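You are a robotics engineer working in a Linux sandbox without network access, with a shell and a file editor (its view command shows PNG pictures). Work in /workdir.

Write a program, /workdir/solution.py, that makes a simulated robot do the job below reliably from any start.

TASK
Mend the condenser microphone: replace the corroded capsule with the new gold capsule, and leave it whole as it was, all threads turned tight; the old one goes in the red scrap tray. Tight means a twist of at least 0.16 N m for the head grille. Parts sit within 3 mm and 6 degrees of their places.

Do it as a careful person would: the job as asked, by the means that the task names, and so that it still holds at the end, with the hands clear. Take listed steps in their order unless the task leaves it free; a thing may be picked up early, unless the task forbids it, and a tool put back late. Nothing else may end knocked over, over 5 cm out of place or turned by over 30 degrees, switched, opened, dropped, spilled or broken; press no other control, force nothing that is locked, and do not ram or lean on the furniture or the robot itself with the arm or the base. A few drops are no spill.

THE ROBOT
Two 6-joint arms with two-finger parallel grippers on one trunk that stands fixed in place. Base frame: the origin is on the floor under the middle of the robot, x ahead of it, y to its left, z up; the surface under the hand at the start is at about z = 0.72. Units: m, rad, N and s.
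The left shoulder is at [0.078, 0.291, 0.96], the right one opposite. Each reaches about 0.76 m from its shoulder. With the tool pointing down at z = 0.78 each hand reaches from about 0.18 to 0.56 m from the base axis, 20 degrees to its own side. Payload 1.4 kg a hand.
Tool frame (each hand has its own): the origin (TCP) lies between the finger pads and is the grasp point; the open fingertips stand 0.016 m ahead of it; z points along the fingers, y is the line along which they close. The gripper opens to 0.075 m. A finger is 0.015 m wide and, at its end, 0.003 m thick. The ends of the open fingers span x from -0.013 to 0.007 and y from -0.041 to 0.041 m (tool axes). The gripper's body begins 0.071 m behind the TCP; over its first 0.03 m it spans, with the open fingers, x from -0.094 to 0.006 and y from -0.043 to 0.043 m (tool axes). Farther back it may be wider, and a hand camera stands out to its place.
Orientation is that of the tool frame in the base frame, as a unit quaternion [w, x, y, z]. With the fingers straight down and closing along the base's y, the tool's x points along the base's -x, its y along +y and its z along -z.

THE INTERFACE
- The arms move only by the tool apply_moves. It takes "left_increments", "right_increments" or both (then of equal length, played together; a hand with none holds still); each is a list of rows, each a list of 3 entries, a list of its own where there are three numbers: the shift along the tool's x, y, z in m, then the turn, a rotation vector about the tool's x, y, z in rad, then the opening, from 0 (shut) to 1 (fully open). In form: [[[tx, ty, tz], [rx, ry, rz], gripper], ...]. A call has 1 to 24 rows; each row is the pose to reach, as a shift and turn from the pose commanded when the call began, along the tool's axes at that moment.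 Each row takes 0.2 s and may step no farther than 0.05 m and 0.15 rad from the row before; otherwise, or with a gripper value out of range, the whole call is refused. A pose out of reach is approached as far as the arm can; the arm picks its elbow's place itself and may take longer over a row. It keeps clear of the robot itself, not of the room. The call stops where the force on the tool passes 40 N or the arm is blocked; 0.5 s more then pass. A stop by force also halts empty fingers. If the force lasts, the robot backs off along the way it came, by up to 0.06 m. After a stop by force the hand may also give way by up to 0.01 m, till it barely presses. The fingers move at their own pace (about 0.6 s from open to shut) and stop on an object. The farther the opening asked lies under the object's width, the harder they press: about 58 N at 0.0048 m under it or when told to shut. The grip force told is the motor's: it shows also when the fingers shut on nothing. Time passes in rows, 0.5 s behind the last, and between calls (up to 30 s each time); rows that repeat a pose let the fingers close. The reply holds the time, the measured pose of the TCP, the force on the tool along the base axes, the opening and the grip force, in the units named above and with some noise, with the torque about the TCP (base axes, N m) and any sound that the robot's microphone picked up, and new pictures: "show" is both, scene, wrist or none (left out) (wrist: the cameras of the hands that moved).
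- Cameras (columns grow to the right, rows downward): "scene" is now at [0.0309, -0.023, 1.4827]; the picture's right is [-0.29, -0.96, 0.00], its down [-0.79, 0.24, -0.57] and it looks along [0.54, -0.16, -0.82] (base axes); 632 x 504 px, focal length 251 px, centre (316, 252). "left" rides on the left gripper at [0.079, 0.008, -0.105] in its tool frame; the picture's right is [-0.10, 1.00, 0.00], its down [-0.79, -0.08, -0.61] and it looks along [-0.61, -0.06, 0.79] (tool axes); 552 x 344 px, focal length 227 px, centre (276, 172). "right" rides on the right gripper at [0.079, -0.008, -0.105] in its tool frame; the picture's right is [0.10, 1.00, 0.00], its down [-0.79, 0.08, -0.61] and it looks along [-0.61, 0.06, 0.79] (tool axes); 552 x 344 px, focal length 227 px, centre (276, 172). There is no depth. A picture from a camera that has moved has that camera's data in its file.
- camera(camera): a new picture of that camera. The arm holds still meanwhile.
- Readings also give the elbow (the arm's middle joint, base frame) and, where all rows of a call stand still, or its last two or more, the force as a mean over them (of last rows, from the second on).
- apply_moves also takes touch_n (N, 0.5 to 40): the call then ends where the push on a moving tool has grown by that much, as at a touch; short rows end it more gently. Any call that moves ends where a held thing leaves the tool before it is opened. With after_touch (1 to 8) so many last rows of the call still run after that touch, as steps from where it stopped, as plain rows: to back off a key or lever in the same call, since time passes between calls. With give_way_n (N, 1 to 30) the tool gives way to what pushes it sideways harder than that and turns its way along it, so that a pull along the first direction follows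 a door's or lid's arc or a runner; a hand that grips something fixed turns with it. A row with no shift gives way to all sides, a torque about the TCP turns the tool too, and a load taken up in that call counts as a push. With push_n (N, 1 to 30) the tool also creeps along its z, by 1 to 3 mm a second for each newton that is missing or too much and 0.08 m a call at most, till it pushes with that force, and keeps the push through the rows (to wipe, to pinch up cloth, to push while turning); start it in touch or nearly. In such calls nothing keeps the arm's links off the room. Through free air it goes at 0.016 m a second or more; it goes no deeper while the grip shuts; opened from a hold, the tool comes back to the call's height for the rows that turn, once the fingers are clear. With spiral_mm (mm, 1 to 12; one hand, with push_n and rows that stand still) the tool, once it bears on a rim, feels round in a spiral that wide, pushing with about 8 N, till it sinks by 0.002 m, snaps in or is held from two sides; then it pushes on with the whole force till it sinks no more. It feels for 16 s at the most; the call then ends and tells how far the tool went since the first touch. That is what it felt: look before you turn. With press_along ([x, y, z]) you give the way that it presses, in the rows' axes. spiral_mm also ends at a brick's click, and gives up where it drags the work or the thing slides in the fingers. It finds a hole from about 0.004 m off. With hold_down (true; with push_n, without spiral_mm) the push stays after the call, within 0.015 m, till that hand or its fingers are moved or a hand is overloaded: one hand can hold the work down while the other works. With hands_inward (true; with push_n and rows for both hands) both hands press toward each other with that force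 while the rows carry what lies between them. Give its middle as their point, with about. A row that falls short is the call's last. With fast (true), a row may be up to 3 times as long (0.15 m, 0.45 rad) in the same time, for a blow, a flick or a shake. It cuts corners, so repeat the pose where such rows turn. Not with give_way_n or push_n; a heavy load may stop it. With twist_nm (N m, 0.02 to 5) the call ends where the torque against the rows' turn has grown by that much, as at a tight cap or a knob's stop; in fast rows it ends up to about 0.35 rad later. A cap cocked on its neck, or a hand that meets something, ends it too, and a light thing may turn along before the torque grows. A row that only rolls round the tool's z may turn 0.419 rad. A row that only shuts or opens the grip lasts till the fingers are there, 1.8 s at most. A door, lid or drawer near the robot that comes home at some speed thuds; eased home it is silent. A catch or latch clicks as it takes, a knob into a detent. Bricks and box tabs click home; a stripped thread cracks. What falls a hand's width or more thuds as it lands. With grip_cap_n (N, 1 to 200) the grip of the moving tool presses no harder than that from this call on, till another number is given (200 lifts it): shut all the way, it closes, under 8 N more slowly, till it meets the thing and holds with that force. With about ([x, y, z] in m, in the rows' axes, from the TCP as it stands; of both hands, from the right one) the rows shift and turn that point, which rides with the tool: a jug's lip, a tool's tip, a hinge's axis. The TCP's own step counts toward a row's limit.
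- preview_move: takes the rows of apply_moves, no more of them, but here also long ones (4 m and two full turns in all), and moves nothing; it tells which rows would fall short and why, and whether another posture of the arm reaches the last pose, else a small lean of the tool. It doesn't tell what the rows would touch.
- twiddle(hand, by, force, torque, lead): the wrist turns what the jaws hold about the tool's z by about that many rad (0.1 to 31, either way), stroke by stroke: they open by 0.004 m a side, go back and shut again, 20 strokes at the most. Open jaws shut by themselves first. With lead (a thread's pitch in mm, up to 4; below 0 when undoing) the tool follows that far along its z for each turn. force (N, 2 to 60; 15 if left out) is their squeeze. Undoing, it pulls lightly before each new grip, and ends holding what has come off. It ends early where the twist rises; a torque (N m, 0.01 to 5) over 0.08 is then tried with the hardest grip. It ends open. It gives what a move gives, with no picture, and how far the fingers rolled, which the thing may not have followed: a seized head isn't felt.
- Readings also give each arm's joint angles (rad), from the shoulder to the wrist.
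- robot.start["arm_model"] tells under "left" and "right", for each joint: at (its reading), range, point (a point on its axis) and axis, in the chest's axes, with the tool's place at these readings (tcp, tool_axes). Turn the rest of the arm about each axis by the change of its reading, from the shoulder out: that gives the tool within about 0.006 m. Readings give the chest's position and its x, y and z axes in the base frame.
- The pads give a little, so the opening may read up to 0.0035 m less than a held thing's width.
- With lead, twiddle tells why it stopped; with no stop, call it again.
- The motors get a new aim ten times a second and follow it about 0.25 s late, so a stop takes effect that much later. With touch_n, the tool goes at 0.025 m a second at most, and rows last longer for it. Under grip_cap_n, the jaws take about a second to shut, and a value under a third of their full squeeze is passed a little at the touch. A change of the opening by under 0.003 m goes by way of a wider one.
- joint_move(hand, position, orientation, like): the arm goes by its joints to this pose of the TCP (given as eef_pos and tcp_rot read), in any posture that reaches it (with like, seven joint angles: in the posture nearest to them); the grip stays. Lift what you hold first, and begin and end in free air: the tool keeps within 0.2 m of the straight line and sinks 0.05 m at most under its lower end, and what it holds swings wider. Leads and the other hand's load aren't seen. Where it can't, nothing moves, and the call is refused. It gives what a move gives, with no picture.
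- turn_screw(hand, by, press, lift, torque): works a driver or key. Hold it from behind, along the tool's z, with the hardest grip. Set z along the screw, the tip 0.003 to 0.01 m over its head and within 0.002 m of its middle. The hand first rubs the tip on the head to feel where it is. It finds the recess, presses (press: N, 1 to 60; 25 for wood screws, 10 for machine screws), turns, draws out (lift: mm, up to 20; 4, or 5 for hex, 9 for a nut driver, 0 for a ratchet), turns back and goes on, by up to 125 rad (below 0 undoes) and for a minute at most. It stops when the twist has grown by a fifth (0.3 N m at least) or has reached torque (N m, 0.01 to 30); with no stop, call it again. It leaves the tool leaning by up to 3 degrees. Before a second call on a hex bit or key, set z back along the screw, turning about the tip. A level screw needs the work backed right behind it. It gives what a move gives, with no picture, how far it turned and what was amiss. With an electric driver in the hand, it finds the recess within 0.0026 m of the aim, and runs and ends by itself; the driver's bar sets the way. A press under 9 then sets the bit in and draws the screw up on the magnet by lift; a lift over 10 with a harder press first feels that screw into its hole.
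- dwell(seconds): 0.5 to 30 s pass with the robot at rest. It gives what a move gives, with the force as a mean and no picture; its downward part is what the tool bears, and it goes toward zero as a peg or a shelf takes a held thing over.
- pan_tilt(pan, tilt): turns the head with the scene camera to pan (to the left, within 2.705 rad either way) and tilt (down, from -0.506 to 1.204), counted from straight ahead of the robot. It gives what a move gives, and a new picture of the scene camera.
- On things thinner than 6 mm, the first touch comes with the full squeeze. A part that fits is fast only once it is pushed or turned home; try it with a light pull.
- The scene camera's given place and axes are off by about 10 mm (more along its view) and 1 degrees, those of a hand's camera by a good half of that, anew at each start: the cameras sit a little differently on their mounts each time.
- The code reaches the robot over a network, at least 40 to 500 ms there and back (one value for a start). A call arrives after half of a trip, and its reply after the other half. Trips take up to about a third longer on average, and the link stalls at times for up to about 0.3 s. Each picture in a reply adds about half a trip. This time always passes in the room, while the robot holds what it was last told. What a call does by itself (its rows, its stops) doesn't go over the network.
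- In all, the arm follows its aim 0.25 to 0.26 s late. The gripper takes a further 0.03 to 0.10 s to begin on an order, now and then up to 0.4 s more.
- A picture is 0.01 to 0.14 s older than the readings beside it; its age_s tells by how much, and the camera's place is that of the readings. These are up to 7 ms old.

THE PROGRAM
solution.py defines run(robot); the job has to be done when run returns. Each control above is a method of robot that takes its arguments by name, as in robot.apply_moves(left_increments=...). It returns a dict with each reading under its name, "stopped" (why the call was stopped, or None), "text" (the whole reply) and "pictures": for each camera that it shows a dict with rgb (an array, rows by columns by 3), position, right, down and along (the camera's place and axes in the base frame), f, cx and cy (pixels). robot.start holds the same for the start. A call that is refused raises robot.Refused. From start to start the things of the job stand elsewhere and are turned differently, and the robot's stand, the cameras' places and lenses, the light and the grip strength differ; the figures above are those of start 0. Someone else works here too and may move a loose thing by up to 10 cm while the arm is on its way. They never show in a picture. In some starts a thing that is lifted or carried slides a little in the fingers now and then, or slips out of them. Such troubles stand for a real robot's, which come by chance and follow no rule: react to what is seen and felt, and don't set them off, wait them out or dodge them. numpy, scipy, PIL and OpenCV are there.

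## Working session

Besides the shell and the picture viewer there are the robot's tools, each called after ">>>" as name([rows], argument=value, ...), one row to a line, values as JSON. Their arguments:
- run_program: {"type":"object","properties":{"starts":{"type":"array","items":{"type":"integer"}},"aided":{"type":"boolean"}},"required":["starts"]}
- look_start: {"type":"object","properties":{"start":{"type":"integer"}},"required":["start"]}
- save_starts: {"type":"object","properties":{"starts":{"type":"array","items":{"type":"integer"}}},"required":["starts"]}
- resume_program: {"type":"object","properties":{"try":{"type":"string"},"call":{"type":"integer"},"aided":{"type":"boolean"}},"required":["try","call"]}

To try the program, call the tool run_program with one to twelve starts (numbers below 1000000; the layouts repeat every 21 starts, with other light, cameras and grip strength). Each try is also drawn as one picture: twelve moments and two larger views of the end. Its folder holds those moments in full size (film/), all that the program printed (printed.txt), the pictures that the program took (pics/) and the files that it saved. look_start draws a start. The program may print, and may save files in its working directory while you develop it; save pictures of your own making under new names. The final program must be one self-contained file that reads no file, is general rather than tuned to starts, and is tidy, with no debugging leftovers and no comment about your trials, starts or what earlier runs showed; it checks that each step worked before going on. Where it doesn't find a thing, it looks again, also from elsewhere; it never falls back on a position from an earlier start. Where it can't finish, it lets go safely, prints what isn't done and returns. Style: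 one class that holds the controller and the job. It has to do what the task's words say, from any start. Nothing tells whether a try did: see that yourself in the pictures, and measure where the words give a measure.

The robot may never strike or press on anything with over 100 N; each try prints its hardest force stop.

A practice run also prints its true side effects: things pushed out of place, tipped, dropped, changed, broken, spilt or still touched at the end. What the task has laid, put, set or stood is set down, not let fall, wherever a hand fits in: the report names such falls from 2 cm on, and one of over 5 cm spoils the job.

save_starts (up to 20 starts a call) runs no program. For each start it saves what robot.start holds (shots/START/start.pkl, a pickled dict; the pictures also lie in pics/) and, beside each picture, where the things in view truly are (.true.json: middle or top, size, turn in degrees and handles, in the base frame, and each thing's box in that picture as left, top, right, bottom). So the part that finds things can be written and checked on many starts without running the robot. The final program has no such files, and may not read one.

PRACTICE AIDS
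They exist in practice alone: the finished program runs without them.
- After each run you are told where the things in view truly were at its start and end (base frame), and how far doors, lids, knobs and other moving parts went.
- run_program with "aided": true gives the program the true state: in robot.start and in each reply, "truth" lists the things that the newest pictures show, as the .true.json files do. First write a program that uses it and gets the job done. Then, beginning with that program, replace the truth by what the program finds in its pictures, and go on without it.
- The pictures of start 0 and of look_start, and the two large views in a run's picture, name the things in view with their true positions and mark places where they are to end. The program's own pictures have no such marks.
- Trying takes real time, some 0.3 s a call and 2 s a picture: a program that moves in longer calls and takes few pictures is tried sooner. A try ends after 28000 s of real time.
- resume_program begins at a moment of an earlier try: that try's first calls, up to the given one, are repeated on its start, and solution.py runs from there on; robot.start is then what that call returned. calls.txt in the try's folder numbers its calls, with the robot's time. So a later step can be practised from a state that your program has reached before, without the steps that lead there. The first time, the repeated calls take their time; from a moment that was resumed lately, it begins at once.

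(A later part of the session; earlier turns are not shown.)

```bash
cd /workdir && cat sol/70_job.py
```

```text
    # ------------------------------------------------------------------ picking and placing

    def come_down(self, arm, q, rise, pivot=np.zeros(3)):
        """Glide in to these readings from about rise before them."""
        self.glide(arm, self.way_out(arm, q, rise, pivot)[::-1])

    def lift(self, arm, rise, upward=False):
        self.glide(arm, self.way_out(arm, self.joints(arm), rise, upward=upward)[1:])

    def reach_for(self, arm, thing, hold):
        q = self.solve(arm, *self.tool_pose(thing.p, thing.R, hold))
        if q is None:
            raise self.Setback(f"the {thing.name} is out of reach")
        return q

    def grasp(self, arm, thing):
        self.set_grip(arm, 0, thing.squeeze)
        if abs(self.state[arm.side + "_width"] - thing.width) > 0.0045:
            raise self.Setback(f"the fingers did not close on the {thing.name}")

    def take(self, arm, thing):
        """Note that the thing is now in the hand."""
        p, R = self.pose(arm)
        arm.hold = arm.grasped = Record(p=(thing.p - p) @ R, R=R.T @ thing.R, support=1.0)
        arm.load, thing.on = thing, "hand"

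    def let_go(self, arm, on, width):
        self.relax(arm)
        thing, pose = arm.load, self.held(arm, *self.pose(arm))
        thing.p, thing.R, thing.on, arm.load = pose.p, pose.R, on, None
        self.set_grip(arm, width)

    def close_on(self, arm, thing, hold, rise):
        """Come in over a thing, correct by sight and grasp it."""
        self.go(arm, self.way_out(arm, self.reach_for(arm, thing, hold), rise, hold.p)[-1], thing.opening)
        self.confirm(arm, thing)
        self.come_down(arm, self.reach_for(arm, thing, hold), rise, hold.p)
        for _ in range(3):
            view = self.confirm(arm, thing)
            q = self.reach_for(arm, thing, hold)
            if np.linalg.norm(((thing.p - view.tool_p) @ view.tool_R - hold.p) * [0.8, 1, 0.7]) < 0.002:
                break
            self.settle(arm, q, 0.0018, 2)
        self.grasp(arm, thing)

    def pick(self, arm, thing, hold):
        rise = 0.075 if thing is self.grille else 0.06
        self.close_on(arm, thing, hold, rise)
        self.take(arm, thing)
        self.lift(arm, rise)
        self.look(arm)

    def draw_near(self, arm):
        """Lift the microphone by its grille and stand it a little nearer."""
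        out = bearing(self.mic.p - arm.points[0])
        points = self.obstacles(arm, self.mic).data
        low = cKDTree(points[points[:, 2] < self.level + 0.026])
        shift = max((-0.03 * heading(out + angle) for angle in (0, 0.4, -0.4, 0.8, -0.8)),
                    key=lambda shift: min(low.query(self.mic.p + shift)[0], 0.07))
        self.close_on(arm, self.grille, Record(p=np.array([-0.008, 0, -0.006]), R=tool_axes(out, 0.45).T), 0.075)
        q, before = self.joints(arm), self.pose(arm)[0]
        J = self.chain(arm, q)[2]
        up, over = (np.linalg.lstsq(J, np.r_[way, 0, 0, 0], rcond=None)[0] for way in (0.012 * UP, shift))
        up += MIC_WEIGHT * J[2] / STIFFNESS
        self.draws += 1
        self.glide(arm, np.vstack([np.linspace(q + a, q + b, 11)[1:] for a, b in ((0, up), (up, up + over), (up + over, over))]))
        self.relax(arm)
        self.put(self.mic, Record(p=self.mic.p + (self.pose(arm)[0] - before) * [1, 1, 0], R=self.mic.R))
        self.set_grip(arm, FULL_OPEN)
        self.lift(arm, 0.075)
        self.confirm(arm, self.mic)

    def choose_plan(self, thing, goals):
        """The left arm's plan, unless it is poor and the right arm has a clearly better one; None if neither will do.

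        The right arm works on the microphone only where that is easy for it."""
        left = self.plan(self.left, thing, goals)
        if left and left.cost < 2.5:
            return left
        right = self.plan(self.arms["right"], thing, goals)
        if not right or (thing.on == "mic" and right.cost + self.doubt > 1.5):
            return left
        return right if not left or right.cost + 1.5 < left.cost else left

    def bring(self, thing, goals, finish):
        """One leg of bringing a thing to one of its goals; finish(arm, goals) puts it there."""
        if thing.on != "hand":
            plan = self.choose_plan(thing, goals)
            if plan is None:
                (plan, goals), finish = self.plan_halfway(thing, goals), self.set_down
            self.take_over(plan.arm)
            self.pick(plan.arm, thing, plan.hold)
        arm = self.carrier()
        if arm.hold.support < FAIR_FIT or not self.best_goal(arm, thing, arm.hold, goals, self.obstacles(arm)):
            goals, finish = self.aside, self.set_down
        finish(arm, goals)

    def goal_for(self, arm, goals):
        goal = self.best_goal(arm, arm.load, arm.hold, goals, self.obstacles(arm))
        if goal is None:
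            raise self.Setback(f"the {arm.load.name} cannot be put down as it is held")
        return goal

    def hover(self, arm, goals, rise):
        self.go(arm, self.way_out(arm, self.goal_for(arm, goals).q, rise)[-1])

    def land(self, arm, goals, on):
        """Lower the load until it rests, let go and rise."""
        goal = self.goal_for(arm, goals)
        self.come_down(arm, self.way_out(arm, goal.q, 0.007)[-1], 0.045)
        self.look(arm)
        load = self.held(arm, *self.pose(arm))
        gap = (load.p + load.shape.skin @ load.R.T)[:, 2].min() - (goal.p + load.shape.skin @ goal.R.T)[:, 2].min()
        self.lower(arm, max(gap, 0) + 0.003)
        self.let_go(arm, on, min(arm.load.opening, arm.load.width + 0.02))
        self.lift(arm, 0.075)

    def set_down(self, arm, goals):
        thing = arm.load
        self.hover(arm, goals, 0.055)
        self.land(arm, goals, "table")
        thing.R = turn(UP * bearing(thing.R[:, 0])) if thing.R[2, 2] > 0.98 else thing.R
        self.confirm(arm, thing)

    def scrap(self, arm, goals):
        self.hover(arm, goals, 0.07)
        before = self.tray.p
        if not self.search_tray([self.look(arm)]) or np.linalg.norm(self.tray.p - before) > 0.025:
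            self.find_tray()
            raise self.Setback("the scrap tray is not where it was")
        self.land(arm, goals, "lost")
        self.set_grip(arm, FULL_OPEN)
        if self.lies_in_tray([self.look(arm)]):
            self.old.on, self.old.p, self.old.home = "tray", None, True

    # ------------------------------------------------------------------ fitting parts to the microphone

    def latched(self):
        """Whether a capsule was last heard to snap in rather than to pop out."""
        return self.heard.rfind("snap") > self.heard.rfind("pop")

    def off_axis(self, arm, q=None):
        """Where the foot of the load is in the microphone's own axes."""
        p, R = self.pose(arm, q)
        return (p + R @ self.foot(arm) - self.mic.p) @ self.mic.R

    def entry_joints(self, arm, goal, entry):
        """The readings at which the load, turned as at the goal, has its foot on the axis at the height entry."""
        p = self.mic.p + self.mic.R[:, 2] * entry - goal.R[:, 2] * arm.load.shape.skin[:, 2].min()
        q = self.solve(arm, *self.tool_pose(p, goal.R, arm.hold), goal.q)
        return goal.q if q is None else q

    def entry_miss(self, arm, entry):
        """By how much the foot would miss the axis if the shoulder alone lowered it to the height entry."""
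        q = self.joints(arm)
        for _ in range(3):
            q[1] += (self.off_axis(arm, q)[2] - entry) / self.lever(arm, q)
        return self.off_axis(arm, q)[:2]

    def trim(self, arm, entry):
        """Take out the last of the miss with the wrist alone."""
        wrist = np.array([0, 0, 0, 1, 1, 0])
        for _ in range(5):
            miss, q = self.entry_miss(arm, entry), self.joints(arm)
            if np.linalg.norm(miss) < 0.0009:
                break
            steps = np.array([(self.off_axis(arm, q + 0.001 * np.eye(6)[k]) - self.off_axis(arm, q)) / 0.001 for k in (1, 3, 4)])
            change = np.linalg.solve(steps.T, -np.r_[miss, 0.0])
            target = q + np.r_[0, 0, 0, change[1:], 0]
            self.shake_in(arm, np.where(wrist, target + (arm.command - q + arm.droop) / 2, arm.command), wrist)

    def line_up(self, arm, goals, entry):
        """Hold the load a little over the height entry, so that the shoulder will lower it onto the axis."""
        goal = self.goal_for(arm, goals)
        for _ in range(3):
            q = self.entry_joints(arm, goal, entry)
            self.settle(arm, q - SHOULDER * 0.009 / self.lever(arm, q), 0.002, 2)
            self.confirm(arm, self.mic)
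            goal = goal if arm.load is self.grille else self.goal_for(arm, goals)
            twist = rotvec_of(self.held(arm, *self.pose(arm)).R.T @ goal.R)
            if (np.linalg.norm(self.entry_miss(arm, entry)) < 0.003 and self.off_axis(arm)[2] > entry + 0.003
                    and np.linalg.norm(twist * [1, 1, arm.load is not self.grille]) < 0.035):
                break
        if arm.hold.support < FAIR_FIT:
            raise self.Setback(f"the {arm.load.name} cannot be made out in the fingers")
        self.trim(arm, entry)

    def approach_mic(self, arm, goals, rise, entry):
        """Look down on the microphone from above it, then bring the load near the height entry."""
        p, R = self.pose(arm, self.way_out(arm, self.goal_for(arm, goals).q, rise)[-1])
        lean = np.arccos(-R[2, 2])
        if lean > 0.6:
            steep = turn(unit(cross(UP, R[:, 2])) * (lean - 0.4)) @ R
            stance = self.stance(arm, p + 0.01 * UP, steep, arm.load.width, self.obstacles(arm))
            if stance:
                self.go(arm, stance.q)
                self.confirm(arm, self.mic)
        self.hover(arm, goals, rise)
        if lean <= 0.6:
            self.confirm(arm, self.mic)
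        q = self.entry_joints(arm, self.goal_for(arm, goals), entry)
        self.come_down(arm, self.way_out(arm, q, 0.011)[-1], rise - 0.018)

    def enter(self, arm, goals, entry):
        """Lower the load's foot along the axis until it is in past the height entry, or rests on the rim."""
        self.line_up(arm, goals, entry)
        self.lower(arm, self.off_axis(arm)[2] - entry + 0.006)

    def push_home(self, arm):
        for force in (4, 6, 9):
            self.press(arm, force)
            if self.latched() or self.off_axis(arm)[2] > SOCKET_TOP - 0.002:
                break
        return self.latched()

    def plug_in(self, arm, goals):
        self.approach_mic(arm, goals, 0.045, SOCKET_TOP)
        for _ in range(4):
            self.enter(arm, goals, SOCKET_TOP)
            if self.off_axis(arm)[2] > SOCKET_TOP - 0.004:
                self.press(arm, 2)
                self.wiggle(arm)
            if self.push_home(arm):
                break
            self.lift(arm, 0.014)
            self.confirm(arm, self.mic)
        else:
            raise self.Setback("the gold capsule does not go into its socket")
        self.let_go(arm, "mic", self.gold.opening)
        self.lift(arm, 0.04)
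        self.confirm(arm, self.gold)
        turned = wrap(bearing(self.gold.R[:, 1]) - self.facing, np.pi)
        self.gold.home = abs(turned) < 0.07

    def put_on(self, arm, goals):
        """Set the grille on the boss, and keep hold of it until its thread has caught."""
        self.approach_mic(arm, goals, 0.075, BOSS_TOP)
        for attempt in range(3):
            self.enter(arm, goals, BOSS_TOP)
            self.press(arm, 5)
            if attempt or self.off_axis(arm)[2] > THREAD_START - 0.001:
                self.feel_round(arm)
            self.press(arm, 3)
            self.wound, start = 0.0, arm.command[5]
            self.screw(arm, max(start - 1.5, -1.95))
            if not self.comes_free(arm):
                return self.let_go(arm, "thread", FULL_OPEN)
            self.roll(arm, start)
            self.lift(arm, 0.006)
        raise self.Setback("the grille does not go onto its thread")

    # ------------------------------------------------------------------ the thread

    def turning_joints(self, arm):
        """The readings, at no roll, that put the wrist's roll axis on the microphone's."""
        R = tool_axes(bearing(self.mic.p - arm.points[0]))
        q = self.solve(arm, self.mic.p + self.mic.R[:, 2] * GRILLE_SEAT - R @ ROLL_AXIS, R)
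        if q is None:
            raise self.Trouble("the microphone stands out of reach")
        return q * (1 - ROLL)

    def off_grille(self, arm):
        """How far the wrist's roll axis is from its place for turning the grille."""
        p, R = self.pose(arm)
        return p + R @ ROLL_AXIS - self.mic.p - self.mic.R[:, 2] * GRILLE_SEAT

    def straddle(self, arm):
        """Bring the open fingers round the grille on the microphone."""
        if np.linalg.norm(self.off_grille(arm)) > 0.015:
            self.take_over(arm)
            self.go(arm, self.way_out(arm, self.turning_joints(arm), 0.075, ROLL_AXIS)[-1], FULL_OPEN)
            self.confirm(arm, self.grille)
            self.come_down(arm, self.turning_joints(arm), 0.075, ROLL_AXIS)
        else:
            self.swing(arm, 0.0)
        self.confirm(arm, self.mic)
        self.settle(arm, self.turning_joints(arm))

    def roll(self, arm, angle, step=0.138, **options):
        """Turn the wrist alone, to this angle."""
        count = 1 + int(abs(angle - arm.command[5]) / step)
        path = np.linspace(arm.command, arm.command * (1 - ROLL) + ROLL * angle, count + 1)[1:]
        return self.play(arm, path, about=ROLL_AXIS.tolist(), **options)

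    def screw(self, arm, angle, *arguments, **options):
        """Roll with the grille in the fingers, keeping count of how far it is on its thread."""
        before = self.joints(arm)[5]
        reply = self.roll(arm, angle, *arguments, **options)
        self.wound += before - self.joints(arm)[5]
        return reply

    def swing(self, arm, angle):
        if arm.grip < 1:
            self.set_grip(arm, FULL_OPEN)
        self.roll(arm, angle, 0.35, fast=True)

    def grip_anew(self, arm, angle):
        self.swing(arm, angle)
        if np.linalg.norm(self.off_grille(arm) / [0.006, 0.006, 0.003]) > 1:
            self.settle(arm, self.turning_joints(arm) + ROLL * angle, 0.0015, 2)
        self.grasp(arm, self.grille)

    def comes_free(self, arm):
        """Pull lightly on the grille by the shoulder, and tell whether it follows."""
        self.relax(arm)
        rest, lever, height = arm.command, self.lever(arm, arm.command), self.off_grille(arm)[2]
        for share in (0.4, 0.7, 1.0):
            pull = min(5.5 * lever / STIFFNESS[1], 0.012 / lever)
            self.play(arm, [rest - SHOULDER * (FRICTION[1] + share * pull)] * 2)
            if self.off_grille(arm)[2] > height + 0.0032:
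                return True
        self.play(arm, [rest] * 2)
        return False

    def unscrew(self):
        arm = self.left
        while self.draws < 4 and self.range_to(arm, self.mic.p) > EASY_REACH + 0.012 * (self.draws > 0):
            self.draw_near(arm)
        self.straddle(arm)
        self.wound, self.jammed = min(self.wound, THREAD_TURN), False
        while self.wound > -THREAD_TURN:
            self.grip_anew(arm, -1.9)
            if self.wound < 1.3:
                self.screw(arm, 0.0)
                if self.comes_free(arm):
                    break
            self.screw(arm, 1.9)
        else:
            raise self.Trouble("the grille does not come off")
        self.grille.p, self.grille.R = self.mic.p + UP * (self.grille.seat + 0.004), np.eye(3)
        self.grille.p[:2] += self.off_grille(arm)[:2] / 2
        self.take(arm, self.grille)
        self.lift(arm, 0.066)
        self.confirm(arm, self.old if self.old.on == "mic" else self.mic)
        if self.facing is None:
            self.facing = bearing(self.old.R[:, 1])

    def screw_down(self):
        """Turn the grille home: briskly while its thread runs free, slowly near the end."""
        arm, tight = self.left, False
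        self.straddle(arm)
        while not tight and self.wound < THREAD_TURN + 3:
            if arm.grip == 1 or arm.command[5] < -1.6:
                self.grip_anew(arm, 1.65)
            free = THREAD_TURN - 0.6 - self.wound
            span, step, limit = (free, 0.138, 0.25) if free > 0.2 else (0.85, 0.036, 0.13)
            stopped = self.screw(arm, max(self.joints(arm)[5] - span, -1.65), step, twist_nm=limit)["stopped"]
            if stopped or self.wound > THREAD_TURN + 0.2:
                tight = self.tighten(arm)
        self.swing(arm, 0.0)
        self.lift(arm, 0.075)
        view = self.look(arm)
        self.jammed = not tight or (self.track(self.mic, view) and self.track_rider(self.grille, view)
                                    and (self.grille.p - self.mic.p) @ self.mic.R[:, 2] > GRILLE_SEAT + 0.0025)
        if self.jammed:
            raise self.Setback("the grille is not tight on its seat")
        self.grille.home = True

    def tighten(self, arm):
        """Wind the wrist's spring up against the grille in small steps, and tell whether it came tight.

        The hand bears down a little meanwhile, so that the microphone holds still on the table."""
        self.press(arm, 3)
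        firm = 0
        for _ in range(13):
            self.screw(arm, self.joints(arm)[5] - 0.097)
            self.play(arm, [arm.command])
            twist = STIFFNESS[5] * (self.joints(arm)[5] - arm.command[5] - FRICTION[5])
            firm += twist > TIGHT and self.wound > THREAD_TURN - 0.3
            if not 0.1 < twist < DEAD_STOP or firm == 8:
                break
        self.relax(arm)
        return twist >= DEAD_STOP or firm == 8

    # ------------------------------------------------------------------ the job

    def survey(self):
        right = self.arms["right"]
        self.travel(right, self.park_joints(right))
        views = self.calibrate(self.left)
        fit = self.sight_mic(views)
        if not fit:
            raise self.Trouble("the microphone cannot be found")
        self.put(self.mic, fit)
        self.level = self.mic.p[2]
        self.grille.p, self.old.p = self.mic.p + UP * GRILLE_SEAT, self.mic.p + UP * CAPSULE_SEAT
        self.note_facing(views)
        guess = self.search(self.gold, views)
        if guess:
            self.put(self.gold, guess)
        self.search_tray(views)
        self.map_table(self.left, views)

    def advance(self):
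        """Find what has gone astray, then do what the job needs next."""
        for thing in self.things:
            if thing.on == "lost" and (thing is self.mic or not self.carrier()):
                self.find(thing)
        if self.tray.p is None:
            self.find_tray()
        self.gold.home &= self.latched()
        if self.grille.on == "thread" and self.gold.home and not self.jammed:
            self.screw_down()
        elif self.grille.on == "thread":
            self.unscrew()
        elif self.gold.home:
            self.bring(self.grille, self.on_boss, self.put_on)
        elif self.grille.on in ("hand", "mic"):
            self.bring(self.grille, self.aside, self.set_down)
        elif not self.old.home:
            self.bring(self.old, self.in_tray, self.scrap)
        else:
            self.bring(self.gold, self.in_socket, self.plug_in)

    def retreat(self):
        """Take a hand that is down among the things up and out of them; after a stop, read its command off anew."""
        for arm in self.arms.values():
            if not arm.load and arm.grip < 0.1:
                self.set_grip(arm, FULL_OPEN)
            for upward in (False, True):
                depth = self.level + 0.2 - self.pose(arm)[0][2]
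                if depth > 0.01:
                    self.lift(arm, depth if upward else min(depth, 0.06), upward)
            if arm.jolted:
                self.shake_in(arm, arm.command)
                arm.command, arm.jolted = self.joints(arm) + arm.droop, False

    def stand_clear(self):
        self.retreat()
        if self.carrier():
            self.set_down(self.carrier(), self.aside)
        for arm in self.arms.values():
            if arm.calibrated:
                self.go(arm, self.park_joints(arm), FULL_OPEN)

    def work(self):
        self.survey()
        setbacks = 0
        for _ in range(40):
            try:
                if self.doubt:
                    self.retreat()
                self.advance()
                self.doubt = 0
            except self.Setback as setback:
                self.doubt, setbacks = self.doubt + 0.5, setbacks + 1
                if self.doubt > 3 or setbacks > 12:
                    raise
                print(f"Trying again: {setback}.")
            if self.grille.home:
                return

    def mend(self):
        for step in (self.work, self.stand_clear):
            try:
                step()
            except (self.Trouble, self.robot.Refused) as trouble:
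                print(f"Stopping: {trouble}.")
        for thing, task in ((self.old, "in the scrap tray"), (self.gold, "seated"), (self.grille, "screwed back on tight")):
            print(f"The {thing.name} is {task}." if thing.home else f"Not done: the {thing.name} is not {task}.")
```

```bash
cd /workdir && cat dev/mk.sh dev/job.py dev/devkit.py tmp/ed.py tmp/sh.sh; ls runs | tail -30
```

```text
#!/bin/bash
cd /workdir; cat sol/*.py dev/devkit.py "$@" > solution.py; python -c "import ast;ast.parse(open('solution.py').read())"
MAXSET=6; CAP=1200
def experiment(s):
    s.mend()

import pickle, time, traceback
np.set_printoptions(precision=4,suppress=True,linewidth=220)
TN={'microphone':('microphone body',0.0565),'grille':('head grille',0.0),'corroded capsule':('corroded capsule',-0.0075),'gold capsule':('gold capsule',-0.0075)}
class Dev(MicrophoneMender):
    def __init__(s,robot,resume=None,out=None):
        resume=resume or globals().get('RESUME')
        s._base=resume['call'] if resume else 0; s._log=[['start',{},robot.start]]; s._out=out or open('dev.txt','w'); s._snaps={}; s._depth=0; s._t0=time.process_time()
        s._resumed=bool(resume)
        if resume:
            s.__dict__.update(pickle.loads(resume['state'])); s.robot=robot; s.state=robot.start; [a.__dict__.setdefault('jolted',False) for a in s.arms.values()]
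        else: super().__init__(robot)
    def n(s): return s._base+len(s._log)-1
    def snap(s): s._snaps.setdefault(s.n(),pickle.dumps({k:v for k,v in s.__dict__.items() if k not in ('robot','state') and not k.startswith('_')}))
    def say(s,*a): print(f'[{s.n()} t={s.state["time"]:.0f}]'+' '*s._depth,*a,file=s._out); s._out.flush()
    def call(s,name,**k):
        if s.state['time']>globals().get('CAP',1000) or s.__dict__.get('_setbacks',0)>globals().get('MAXSET',4): raise RuntimeError('dev cap')
        r=super().call(name,**k)
        s._log.append([name,k,r])
        x=[l for l in r['text'].split('\n') if not l.startswith(('left_','right_','chest','head pan','time')) and l.strip() and 'picture' not in l.lower() and 'joints allow' not in l]
        if x: s.say('>',name,' | '.join(x)[:300])
        return r
    def rep(s,arm,tag=''):
        h=arm.side; r=s.state; p,R=s.pose(arm)
        s.say(tag,'p',p,'z',R[:,2].round(3),'dq',((arm.command-s.joints(arm))*1000).round().astype(int),'roll',round(s.joints(arm)[5],3),'F',r[h+'_contact_force'],'w',r[h+'_width'])
    def truth(s,name,fresh=False):
        for _,_,r in reversed(s._log):
            for t in r.get('truth',[]) or []:
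                if t['name']==name and 'centre' in t: return t
            if fresh and r.get('pictures'): return None
    def vs(s,name,p,R):
        tn,h=TN[name]; t=s.truth(tn,True)
        if not t: return 'notruth'
        return f"T{t['centre']} y{t['yaw']} t{t['tilt']} d{((p+R[:,2]*h-t['centre'])*1000).round(1)} yaw{np.degrees(bearing(R[:,0])):.0f} tilt{np.degrees(np.arccos(np.clip(R[2,2],-1,1))):.1f}"
    def save(s):
        s.snap(); pickle.dump(dict(base=s._base,log=s._log,snaps=s._snaps),open('log.pkl','wb'))
    def survey(s):
        if s._resumed: return
        super().survey(); s.say('SURVEY',s.level,'mic',s.vs('microphone',s.mic.p,s.mic.R),'gold',s.gold.p,'tray',s.tray.p,'cpu',round(time.process_time()-s._t0))
    def advance(s):
        s.snap(); s.say('== ADVANCE',[(t.name[:4],t.on,t.home) for t in s.things],'cpu',round(time.process_time()-s._t0))
        try: super().advance()
        except s.Trouble as e: s.say('!!',type(e).__name__,e); s._setbacks=s.__dict__.get('_setbacks',0)+1; raise
    def fit(s,*a,**k):
        f=super().fit(*a,**k); s.__dict__.setdefault('_fits',[]).append(f.support); return f
    def sup(s): 
        x=np.round(s.__dict__.get('_fits',[]),2); s._fits=[]; return f'sup {x.max():.2f}' if len(x) else 'sup -'
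    def track(s,thing,view):
        s.sup(); b=thing.p; r=super().track(thing,view); s.say('track',thing.name,r,s.sup(),'moved',((thing.p-b)*1000).round(1),s.vs(thing.name,thing.p,thing.R)); return r
    def track_rider(s,thing,view,*a):
        s.sup(); r=super().track_rider(thing,view,*a); s.say('rider',thing.name,r,s.sup(),'rel',((thing.p-s.mic.p)@s.mic.R*1000).round(1),s.vs(thing.name,thing.p,thing.R)); return r
    def gauge_hold(s,arm,view):
        s.sup(); super().gauge_hold(arm,view); l=view.load[0]; s.say('hold',arm.load.name,s.sup(),(arm.hold.p*1000).round(1),'up',arm.hold.R[:,2].round(3),s.vs(arm.load.name,l.p,l.R))
    def search(s,thing,views,near=None,**k):
        r=super().search(thing,views,near,**k); s.say('search',thing.name,len(views),r and (round(r.score,2),r.p,s.vs(thing.name,r.p,r.R))); return r
    def read_badge(s,view):
        r=super().read_badge(view); r is not None and s.say('badge yaw',round(np.degrees(wrap(r+np.pi/2)),1)); return r
    def plan(s,arm,thing,goals,pose=None):
        t=time.process_time(); r=super().plan(arm,thing,goals,pose)
        if pose is None and goals.__name__!='there': s.say('plan',arm.side,thing.name,goals.__name__,r and (round(r.cost,2),r.hold.p,r.hold.R[:,2].round(2)),f'{time.process_time()-t:.1f}s')
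        return r
def _trace(name,after):
    f=getattr(MicrophoneMender,name,None)
    if f is None: return
    def g(s,*a,**k):
        d=[x.side if hasattr(x,'side') else x.name if hasattr(x,'name') else round(x,4) if isinstance(x,float) else x if isinstance(x,(int,str)) else '' for x in a]
        if not after and name!='take_over': s.say(name,*d)
        s._depth+=1
        try: r=f(s,*a,**k)
        finally: s._depth-=1
        arm=a[0] if a and hasattr(a[0],'side') else None
        if after and arm:
            x=''
            if name in('feel_round','trim','lower','wiggle','press','line_up') and arm.load and s.mic.p is not None and np.linalg.norm(s.off_axis(arm)[:2])<0.02: x=f'foot {(s.off_axis(arm)*1000).round(1)}'
            if name=='trim': x+=f' miss {(s.entry_miss(arm,a[1])*1000).round(2)}'
            if name=='settle': x=f'miss {((s.pose(arm,a[1])[0]-s.pose(arm)[0])*1000).round(1)}'
            s.rep(arm,f"{name} {' '.join(map(str,d[1:]))} {x} {'' if r is None or isinstance(r,dict) else r}")
        elif after: s.say(name,*d,'->',r)
        return r
    setattr(Dev,name,g)
for _n in 'draw_near pick set_down scrap plug_in put_on unscrew screw_down straddle find take_over land enter stand_clear plan_halfway approach_mic retreat find_tray'.split(): _trace(_n,False)
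for _n in 'feel_round go come_down lift settle grasp lower press wiggle trim screw swing comes_free tighten let_go search_tray lies_in_tray'.split(): _trace(_n,True)
def run(robot):
    s=Dev(robot)
    try: experiment(s)
    except Exception:
        s.say(traceback.format_exc()); print('EXC',traceback.format_exc()[-600:])
    finally: s.say('END cpu',round(time.process_time()-s._t0)); s.save()
import re
def sub(f,a,b,count=1):
    p='/workdir/sol/'+f; s=open(p).read()
    assert a in s,(f,a)
    assert count!=1 or s.count(a)==1,(f,a,s.count(a))
    open(p,'w').write(s.replace(a,b))
def method(f,name,new):
    """replace a whole method (new may hold several methods or be empty)"""
    p='/workdir/sol/'+f; s=open(p).read()
    m=re.search(r'(    @staticmethod\n)?    def '+name+r'\(.*?(?=\n    def |\n    @staticmethod|\n    # ------|\Z)',s,re.S)
    assert m,(f,name)
    new=new.strip('\n')
    s=s[:m.start()]+(new+'\n' if new else '')+s[m.end()+(0 if new else 1):]
    open(p,'w').write(s)
#!/bin/bash
# sh.sh RUN FROM TO [exclude]
awk -v a=$2 -v b=$3 '{n=substr($1,2)+0} n>=a && n<=b' /workdir/runs/$1/dev.txt | grep -vE "${4:-badge}" | sed 's/  */ /g' | cut -c1-${W:-215}
028_start32
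028_start35
028_start40
028_start41
028_start47
028_start48
029_start49
029_start51
029_start54
029_start55
029_start57
029_start58
029_start59
029_start60
029_start64
029_start65
029_start67
029_start68
030_start69
030_start71
030_start74
030_start76
030_start77
030_start78
030_start82
030_start83
030_start84
030_start87
030_start89
030_start99
```

```bash
cd /workdir && for r in 99 77 84 82 76; do echo "=== $r"; grep -E "ADVANCE|!!|plan |END" runs/030_start$r/dev.txt | cut -c1-220; done
```

```text
=== 99
[14 t=42] == ADVANCE [('micr', 'table', False), ('gril', 'thread', False), ('corr', 'mic', False), ('gold', 'table', False)] cpu 11
[69 t=197] == ADVANCE [('micr', 'table', False), ('gril', 'hand', False), ('corr', 'mic', False), ('gold', 'table', False)] cpu 13
[77 t=213] == ADVANCE [('micr', 'table', False), ('gril', 'table', False), ('corr', 'mic', False), ('gold', 'table', False)] cpu 14
[77 t=213] plan left corroded capsule in_tray None 1.6s
[77 t=213] plan right corroded capsule in_tray (np.float64(1.9), array([-0.002,  0.   ,  0.004]), array([-0.89,  0.  , -0.45])) 0.3s
[92 t=246] == ADVANCE [('micr', 'table', False), ('gril', 'table', False), ('corr', 'table', False), ('gold', 'table', False)] cpu 18
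[92 t=246] plan left corroded capsule in_tray None 0.7s
[92 t=246] plan right corroded capsule in_tray (np.float64(0.66), array([-0.002,  0.   ,  0.004]), array([ 0.1,  0. , -1. ])) 0.3s
[126 t=340] == ADVANCE [('micr', 'table', False), ('gril', 'table', False), ('corr', 'tray', True), ('gold', 'table', False)] cpu 28
[126 t=340] plan left gold capsule in_socket (np.float64(0.88), array([-0.002,  0.   ,  0.004]), array([-0.34,  0.  , -0.94])) 0.2s
[154 t=410] == ADVANCE [('micr', 'table', False), ('gril', 'table', False), ('corr', 'tray', True), ('gold', 'mic', np.True_)] cpu 30
[154 t=410] plan left grille on_boss (np.float64(0.81), array([-0.044,  0.   , -0.009]), array([ 0.,  0., -1.])) 0.2s
[163 t=435] !! Setback the grille slipped out of the fingers
[167 t=446] == ADVANCE [('micr', 'table', False), ('gril', 'lost', False), ('corr', 'tray', True), ('gold', 'mic', np.True_)] cpu 30
[173 t=458] plan left grille on_boss (np.float64(1.05), array([-0.044,  0.   , -0.009]), array([ 0.,  0., -1.])) 0.2s
[220 t=602] !! Setback the left arm was stopped: None
[222 t=609] == ADVANCE [('micr', 'table', False), ('gril', 'thread', False), ('corr', 'tray', True), ('gold', 'mic', np.True_)] cpu 37
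[287 t=791] END cpu 39
=== 77
[14 t=47] == ADVANCE [('micr', 'table', False), ('gril', 'thread', False), ('corr', 'mic', False), ('gold', 'table', False)] cpu 14
[53 t=162] == ADVANCE [('micr', 'table', False), ('gril', 'hand', False), ('corr', 'mic', False), ('gold', 'table', False)] cpu 15
[61 t=181] == ADVANCE [('micr', 'table', False), ('gril', 'table', False), ('corr', 'mic', False), ('gold', 'table', False)] cpu 16
[61 t=181] plan left corroded capsule in_tray (np.float64(0.64), array([-0.002,  0.   ,  0.004]), array([ 0.1,  0. , -1. ])) 0.4s
[78 t=217] == ADVANCE [('micr', 'table', False), ('gril', 'table', False), ('corr', 'tray', True), ('gold', 'table', False)] cpu 18
[78 t=217] plan left gold capsule in_socket (np.float64(9.25), array([-0.002,  0.   ,  0.011]), array([-0.95,  0.  , -0.32])) 0.6s
[78 t=217] plan right gold capsule in_socket None 0.2s
[94 t=264] !! Setback the microphone is not where it was
[95 t=267] == ADVANCE [('micr', 'lost', False), ('gril', 'table', False), ('corr', 'tray', True), ('gold', 'hand', False)] cpu 21
[120 t=341] == ADVANCE [('micr', 'table', False), ('gril', 'table', False), ('corr', 'tray', True), ('gold', 'mic', np.False_)] cpu 25
[120 t=341] plan left gold capsule in_socket (np.float64(0.71), array([-0.002,  0.   ,  0.004]), array([-0.2 ,  0.  , -0.98])) 0.1s
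[139 t=388] == ADVANCE [('micr', 'table', False), ('gril', 'table', False), ('corr', 'tray', True), ('gold', 'mic', np.True_)] cpu 27
[139 t=388] plan left grille on_boss (np.float64(0.63), array([-0.044,  0.   , -0.009]), array([ 0.,  0., -1.])) 0.1s
[168 t=459] == ADVANCE [('micr', 'table', False), ('gril', 'thread', False), ('corr', 'tray', True), ('gold', 'mic', np.True_)] cpu 29
[216 t=575] END cpu 30
=== 84
[14 t=42] == ADVANCE [('micr', 'table', False), ('gril', 'thread', False), ('corr', 'mic', False), ('gold', 'table', False)] cpu 11
[54 t=155] == ADVANCE [('micr', 'table', False), ('gril', 'hand', False), ('corr', 'mic', False), ('gold', 'table', False)] cpu 12
[62 t=172] == ADVANCE [('micr', 'table', False), ('gril', 'table', False), ('corr', 'mic', False), ('gold', 'table', False)] cpu 13
[62 t=172] plan left corroded capsule in_tray (np.float64(2.27), array([-0.002,  0.   ,  0.004]), array([-0.2 ,  0.  , -0.98])) 1.8s
[81 t=214] == ADVANCE [('micr', 'table', False), ('gril', 'table', False), ('corr', 'tray', True), ('gold', 'table', False)] cpu 17
[81 t=214] plan left gold capsule in_socket (np.float64(1.27), array([-0.002,  0.   ,  0.004]), array([-0.05,  0.  , -1.  ])) 0.2s
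[104 t=270] == ADVANCE [('micr', 'table', False), ('gril', 'table', False), ('corr', 'tray', True), ('gold', 'mic', np.True_)] cpu 19
[104 t=270] plan left grille on_boss (np.float64(0.63), array([-0.044,  0.   , -0.009]), array([ 0.,  0., -1.])) 0.2s
[164 t=435] == ADVANCE [('micr', 'table', False), ('gril', 'thread', False), ('corr', 'tray', True), ('gold', 'mic', np.True_)] cpu 24
[183 t=482] == ADVANCE [('micr', 'table', False), ('gril', 'hand', False), ('corr', 'tray', True), ('gold', 'mic', np.False_)] cpu 25
[191 t=498] == ADVANCE [('micr', 'table', False), ('gril', 'table', False), ('corr', 'tray', True), ('gold', 'mic', np.False_)] cpu 25
[191 t=498] plan left gold capsule in_socket (np.float64(1.46), array([-0.002,  0.   ,  0.004]), array([-0.05,  0.  , -1.  ])) 0.3s
[213 t=546] == ADVANCE [('micr', 'table', False), ('gril', 'table', False), ('corr', 'tray', True), ('gold', 'mic', np.True_)] cpu 28
[213 t=546] plan left grille on_boss (np.float64(0.71), array([-0.044,  0.   , -0.009]), array([ 0.,  0., -1.])) 0.1s
[237 t=598] == ADVANCE [('micr', 'table', False), ('gril', 'thread', False), ('corr', 'tray', True), ('gold', 'mic', np.True_)] cpu 30
[287 t=718] END cpu 30
=== 82
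[14 t=41] == ADVANCE [('micr', 'table', False), ('gril', 'thread', False), ('corr', 'mic', False), ('gold', 'table', False)] cpu 12
[69 t=190] == ADVANCE [('micr', 'table', False), ('gril', 'hand', False), ('corr', 'mic', False), ('gold', 'table', False)] cpu 14
[77 t=206] == ADVANCE [('micr', 'table', False), ('gril', 'table', False), ('corr', 'mic', False), ('gold', 'table', False)] cpu 15
[77 t=206] plan left corroded capsule in_tray (np.float64(0.67), array([-0.002,  0.   ,  0.004]), array([-0.05,  0.  , -1.  ])) 0.1s
[100 t=261] == ADVANCE [('micr', 'table', False), ('gril', 'table', False), ('corr', 'tray', True), ('gold', 'table', False)] cpu 18
[100 t=261] plan left gold capsule in_socket (np.float64(0.66), array([-0.002,  0.   ,  0.004]), array([-0.34,  0.  , -0.94])) 0.1s
[130 t=346] == ADVANCE [('micr', 'table', False), ('gril', 'table', False), ('corr', 'tray', True), ('gold', 'mic', np.False_)] cpu 20
[130 t=346] plan left gold capsule in_socket (np.float64(0.79), array([-0.002,  0.   ,  0.004]), array([-0.2 ,  0.  , -0.98])) 0.1s
[158 t=415] == ADVANCE [('micr', 'table', False), ('gril', 'table', False), ('corr', 'tray', True), ('gold', 'mic', np.True_)] cpu 23
[158 t=415] plan left grille on_boss (np.float64(0.64), array([-0.044,  0.   , -0.009]), array([ 0.,  0., -1.])) 0.2s
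[188 t=486] == ADVANCE [('micr', 'table', False), ('gril', 'thread', False), ('corr', 'tray', True), ('gold', 'mic', np.True_)] cpu 25
[244 t=620] END cpu 26
=== 76
[14 t=44] == ADVANCE [('micr', 'table', False), ('gril', 'thread', False), ('corr', 'mic', False), ('gold', 'table', False)] cpu 11
[54 t=159] == ADVANCE [('micr', 'table', False), ('gril', 'hand', False), ('corr', 'mic', False), ('gold', 'table', False)] cpu 12
[62 t=176] == ADVANCE [('micr', 'table', False), ('gril', 'table', False), ('corr', 'mic', False), ('gold', 'table', False)] cpu 13
[62 t=176] plan left corroded capsule in_tray (np.float64(0.77), array([-0.002,  0.   ,  0.004]), array([-0.05,  0.  , -1.  ])) 0.1s
[81 t=216] == ADVANCE [('micr', 'table', False), ('gril', 'table', False), ('corr', 'tray', True), ('gold', 'table', False)] cpu 15
[81 t=216] plan left gold capsule in_socket (np.float64(1.0), array([-0.002,  0.   ,  0.004]), array([-0.2 ,  0.  , -0.98])) 0.2s
[102 t=266] == ADVANCE [('micr', 'table', False), ('gril', 'table', False), ('corr', 'tray', True), ('gold', 'mic', np.True_)] cpu 17
[102 t=266] plan left grille on_boss (np.float64(0.63), array([-0.044,  0.   , -0.009]), array([ 0.,  0., -1.])) 0.2s
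[104 t=271] !! Setback the grille is not where it was
[106 t=277] == ADVANCE [('micr', 'table', False), ('gril', 'lost', False), ('corr', 'tray', True), ('gold', 'mic', np.True_)] cpu 19
[112 t=289] plan left grille on_boss (np.float64(0.84), array([-0.044,  0.   , -0.009]), array([ 0.,  0., -1.])) 0.2s
[136 t=346] == ADVANCE [('micr', 'table', False), ('gril', 'thread', False), ('corr', 'tray', True), ('gold', 'mic', np.True_)] cpu 27
[180 t=454] END cpu 28
```

```bash
cd /workdir && cat tmp/g2.py; cat dev/replay.py; ls tmp
```

```text
import sys; sys.path.insert(0,'/workdir/dev')
from replay import *
import copy
from multiprocessing import Pool
S=pickle.load(open('tmp/set1.pkl','rb'))
first=None
for r in S:
    if r['kind']!='hold' and r['name']!='microphone': first=None
    if r['kind']=='hold':
        first=first or r['grasped']; r['grasped']=first
base=at('030_start69',96,out=open(os.devnull,'w'))
base.gold.play=base.old.play=(0.06,0.1,0.012)
def setup(r,shape):
    s=base; s.level=r['level']; s.facing=r['facing']; arm=s.arms[r['side']]; arm.white=r['white']
    s.mic.shape=s.make_shape(BODY); s.grille.shape=s.make_shape(GRILLE); s.old.shape=s.make_shape(STEM+[('green',)+DISC]); s.gold.shape=s.make_shape(shape)
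    for t,(p,R,on) in zip(s.things,r['things']): t.p,t.R,t.on=p,R,on
    v=s.develop(copy.copy(r['view'])); return s,arm,v
def err(s,r,th,p,R,v):
    T=r['T']; tn,h=TN[th]
    return (p+R[:,2]*h-T[tn]['centre'])*1000 if tn in T else None
def hold(r,shape,pert=None):
    s,arm,v=setup(r,shape); arm.load=s.gold; arm.grasped=copy.deepcopy(r['grasped'])
    if pert is not None: arm.grasped.p=arm.grasped.p+pert[0]; arm.grasped.R=turn(pert[1])@arm.grasped.R
    MicrophoneMender.gauge_hold(s,arm,v); l=v.load[0]; h=arm.hold; T=r['T']['gold capsule']
    dm=None
    if 'microphone body' in r['T'] and np.linalg.norm((l.p-s.mic.p)[:2])<0.02 and l.p[2]-s.mic.p[2]<0.165 and MicrophoneMender.track(s,s.mic,v):
        dm=err(s,r,'gold capsule',l.p,l.R,v)-err(s,r,'microphone',s.mic.p,s.mic.R,v); dm=dm@v.tool_R
    arm.load=None
    return Record(h=h,dm=dm,dyaw=wrap(np.degrees(bearing(l.R[:,0]))-T['yaw'],180) if T['tilt']<10 else np.nan)
SH={'old':STEM+[('gold',)+DISC],'rim':STEM+[('brass/gold',)+DISC],'dot':STEM+[('brass/gold',)+DISC,('steel',.0014,.0014,(0,-.0044,0),(0,.0044,0))]}
for k,rad in (('r2',.01665),('r3',.01645)):
    SH[k]=STEM+[('brass/gold',rad,rad)+DISC[2:]]
SH['d2']=SH['r2']+SH['dot'][-1:]
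def job(a):
    i,names=a; r=S[i]; rng=np.random.default_rng(i); out={}
    ps=[(np.array([rng.uniform(-.005,.005),0,rng.uniform(-.005,.005)]),[0,rng.uniform(-.15,.15),0]) for _ in range(3)]
    for k in names:
        a=hold(r,SH[k]); a.pert=[]
        for p in ps:
            b=hold(r,SH[k],p); f=lambda h:h.p+h.R[:,2]*-0.0315
            a.pert.append(np.linalg.norm(f(b.h)-f(a.h))*1000)
        out[k]=a
    return out
if __name__=='__main__':
    names=sys.argv[1:]
    I=[i for i,r in enumerate(S) if r['kind']=='hold' and r['name'].startswith('gold') and not (r['run'].endswith('69') and r['n']>110)]
    I=I[::2]+[i for i in I[1::2] if S[i]['n'] in (110,116)]
    with Pool(2) as p: res=p.map(job,[(i,names) for i in I])
    for i,o in zip(I,res):
        r=S[i]; os.environ.get('V') and print(r['run'][9:],r['n'],(r['grasped'].p*1000).round(1),' | '.join(f"{o[k].h.support:.2f} {((o[k].h.p-r['grasped'].p)*1000).round(1)} y{o[k].dyaw:.1f} {'' if o[k].dm is None else o[k].dm.round(1)} P{max(o[k].pert):.1f}" for k in names))
    for k in names:
        dm=np.array([o[k].dm for o in res if o[k].dm is not None]); P=np.concatenate([o[k].pert for o in res]); y=np.array([o[k].dyaw for o in res])
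        print(k,'sup',np.percentile([o[k].h.support for o in res],[0,10,50]).round(2),'dm',dm.mean(0).round(2),dm.std(0).round(2),'yaw',np.nanmean(y).round(1),np.nanstd(y).round(1),'pert',np.percentile(P,[50,80,90,95,100]).round(1))
import glob,sys,pickle,os,numpy as np
sys.path.insert(0,'/workdir/dev')
import viz
src=''.join(open(f).read() for f in sorted(glob.glob('/workdir/sol/*.py')))+open('/workdir/dev/devkit.py').read()
open('/workdir/tmp/built.py','w').write(src)
exec(compile(src,'/workdir/tmp/built.py','exec'))
class Done(Exception): pass
class Replay:
    class Refused(Exception): pass
    def __init__(s,D,n,until): s.D=D; s.i=n-D['base']; s.start=D['log'][s.i][2]; s.until=until
    def __getattr__(s,name):
        def f(**k):
            s.i+=1
            if s.i>=len(s.D['log']) or s.i+s.D['base']>s.until: raise Done()
            e=s.D['log'][s.i]
            if e[0]!=name or e[1].get('show')!=k.get('show'): print('REPLAY DIVERGES at',s.i+s.D['base']); raise Done()
            return e[2]
        return f
def load(run): return pickle.load(open(f'/workdir/runs/{run}/log.pkl','rb'))
def at(run,n,until=10**9,out=sys.stdout):
    D=load(run) if isinstance(run,str) else run
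    if n==0: return Dev(Replay(D,0,until),out=out)
    return Dev(Replay(D,n,until),dict(call=n,state=D['snaps'][n]),out=out)
def upto(run,n,quiet=True):
    """state just as call n returned (and all computing after it done)"""
    D=load(run) if isinstance(run,str) else run
    k=max([c for c in D['snaps'] if c<n] or [0]); s=at(D,k,n,open(os.devnull,'w') if quiet else sys.stdout)
    try: s.mend()
    except Done: pass
    s._out=sys.stdout; s._depth=0
    return s
def view_at(s,D,n):
    r=D['log'][n-D['base']][2]; cam=[c for c in r['pictures'] if c!='scene'][0]
    v=s.develop(s.view_of(cam,r)); v.truth={t['name']:t for t in r.get('truth',[]) or [] if 'centre' in t}; return v
def up(view,sc,gamma=0.8):
    im=np.clip(255*(view.rgb[...,::-1]/255.)**gamma,0,255).astype(np.uint8)
    return cv2.resize(im,None,fx=sc,fy=sc,interpolation=cv2.INTER_CUBIC)
def cut(im,uv,half,sc,label=''):
    u,v=(np.array(uv)*sc).astype(int); h=int(half*sc)
    im=cv2.copyMakeBorder(im,h,h,h,h,cv2.BORDER_CONSTANT); u=np.clip(u,0,im.shape[1]-2*h); v=np.clip(v,0,im.shape[0]-2*h)
    c=np.ascontiguousarray(im[v:v+2*h,u:u+2*h][::-1,::-1]); cv2.putText(c,str(label),(3,14),0,0.5,(0,255,0),1); return c
def Rz(a): return turn([0,0,a])
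def draw(m,v,things,sc=4,gamma=0.7):
    im=up(v,sc,gamma=gamma)
    for t in things:
        e=m.outline(v,t,[o for o in things if o is not t])
        if not len(e.points): continue
        px=m.project(v,t.p+e.points@t.R.T); off,cl=m.find_edges(v,e,px,2)
        ok=(cl>0.5)&(np.abs(off)<1.2)
        viz.dots(im,px[ok],sc,(0,255,0),1); viz.dots(im,px[~ok],sc,(255,0,255),1)
    return im
CAP=1e9; MAXSET=1e9
a.png
b.png
b1.py
b2.py
b3.py
built.py
c1.py
c2.py
c3.py
c4.py
c5.py
d1.py
d2.py
d3.py
e1.py
e10.py
e11.py
e12.py
e13.py
e2.py
e3.py
e4.py
e5.py
e6.py
e7.py
e8.py
ed.py
evalset.pkl
f.py
f1.py
f2.py
f3.py
f4.py
f5.py
f6.py
g1.py
g2.out
g2.py
g3.py
lay.py
lm_start0.pkl
lm_start1.pkl
lm_start10.pkl
lm_start14.pkl
lm_start15.pkl
lm_start19.pkl
lm_start20.pkl
lm_start26.pkl
lm_start27.pkl
lm_start3.pkl
lm_start5.pkl
lm_start6.pkl
m.png
m0.png
m12.png
m18.png
m6.png
n.py
o.py
r1.py
r2.py
resume.py
s1.py
s2.py
s3.py
s4.py
s5.py
s6.py
set1.pkl
sh.sh
sol_v1
sol_v2
sol_v3
sol_v4
sol_v5
t1.py
t2.py
t3.py
t4.py
t5.py
t6.py
t7.py
t8.py
v1.py
```

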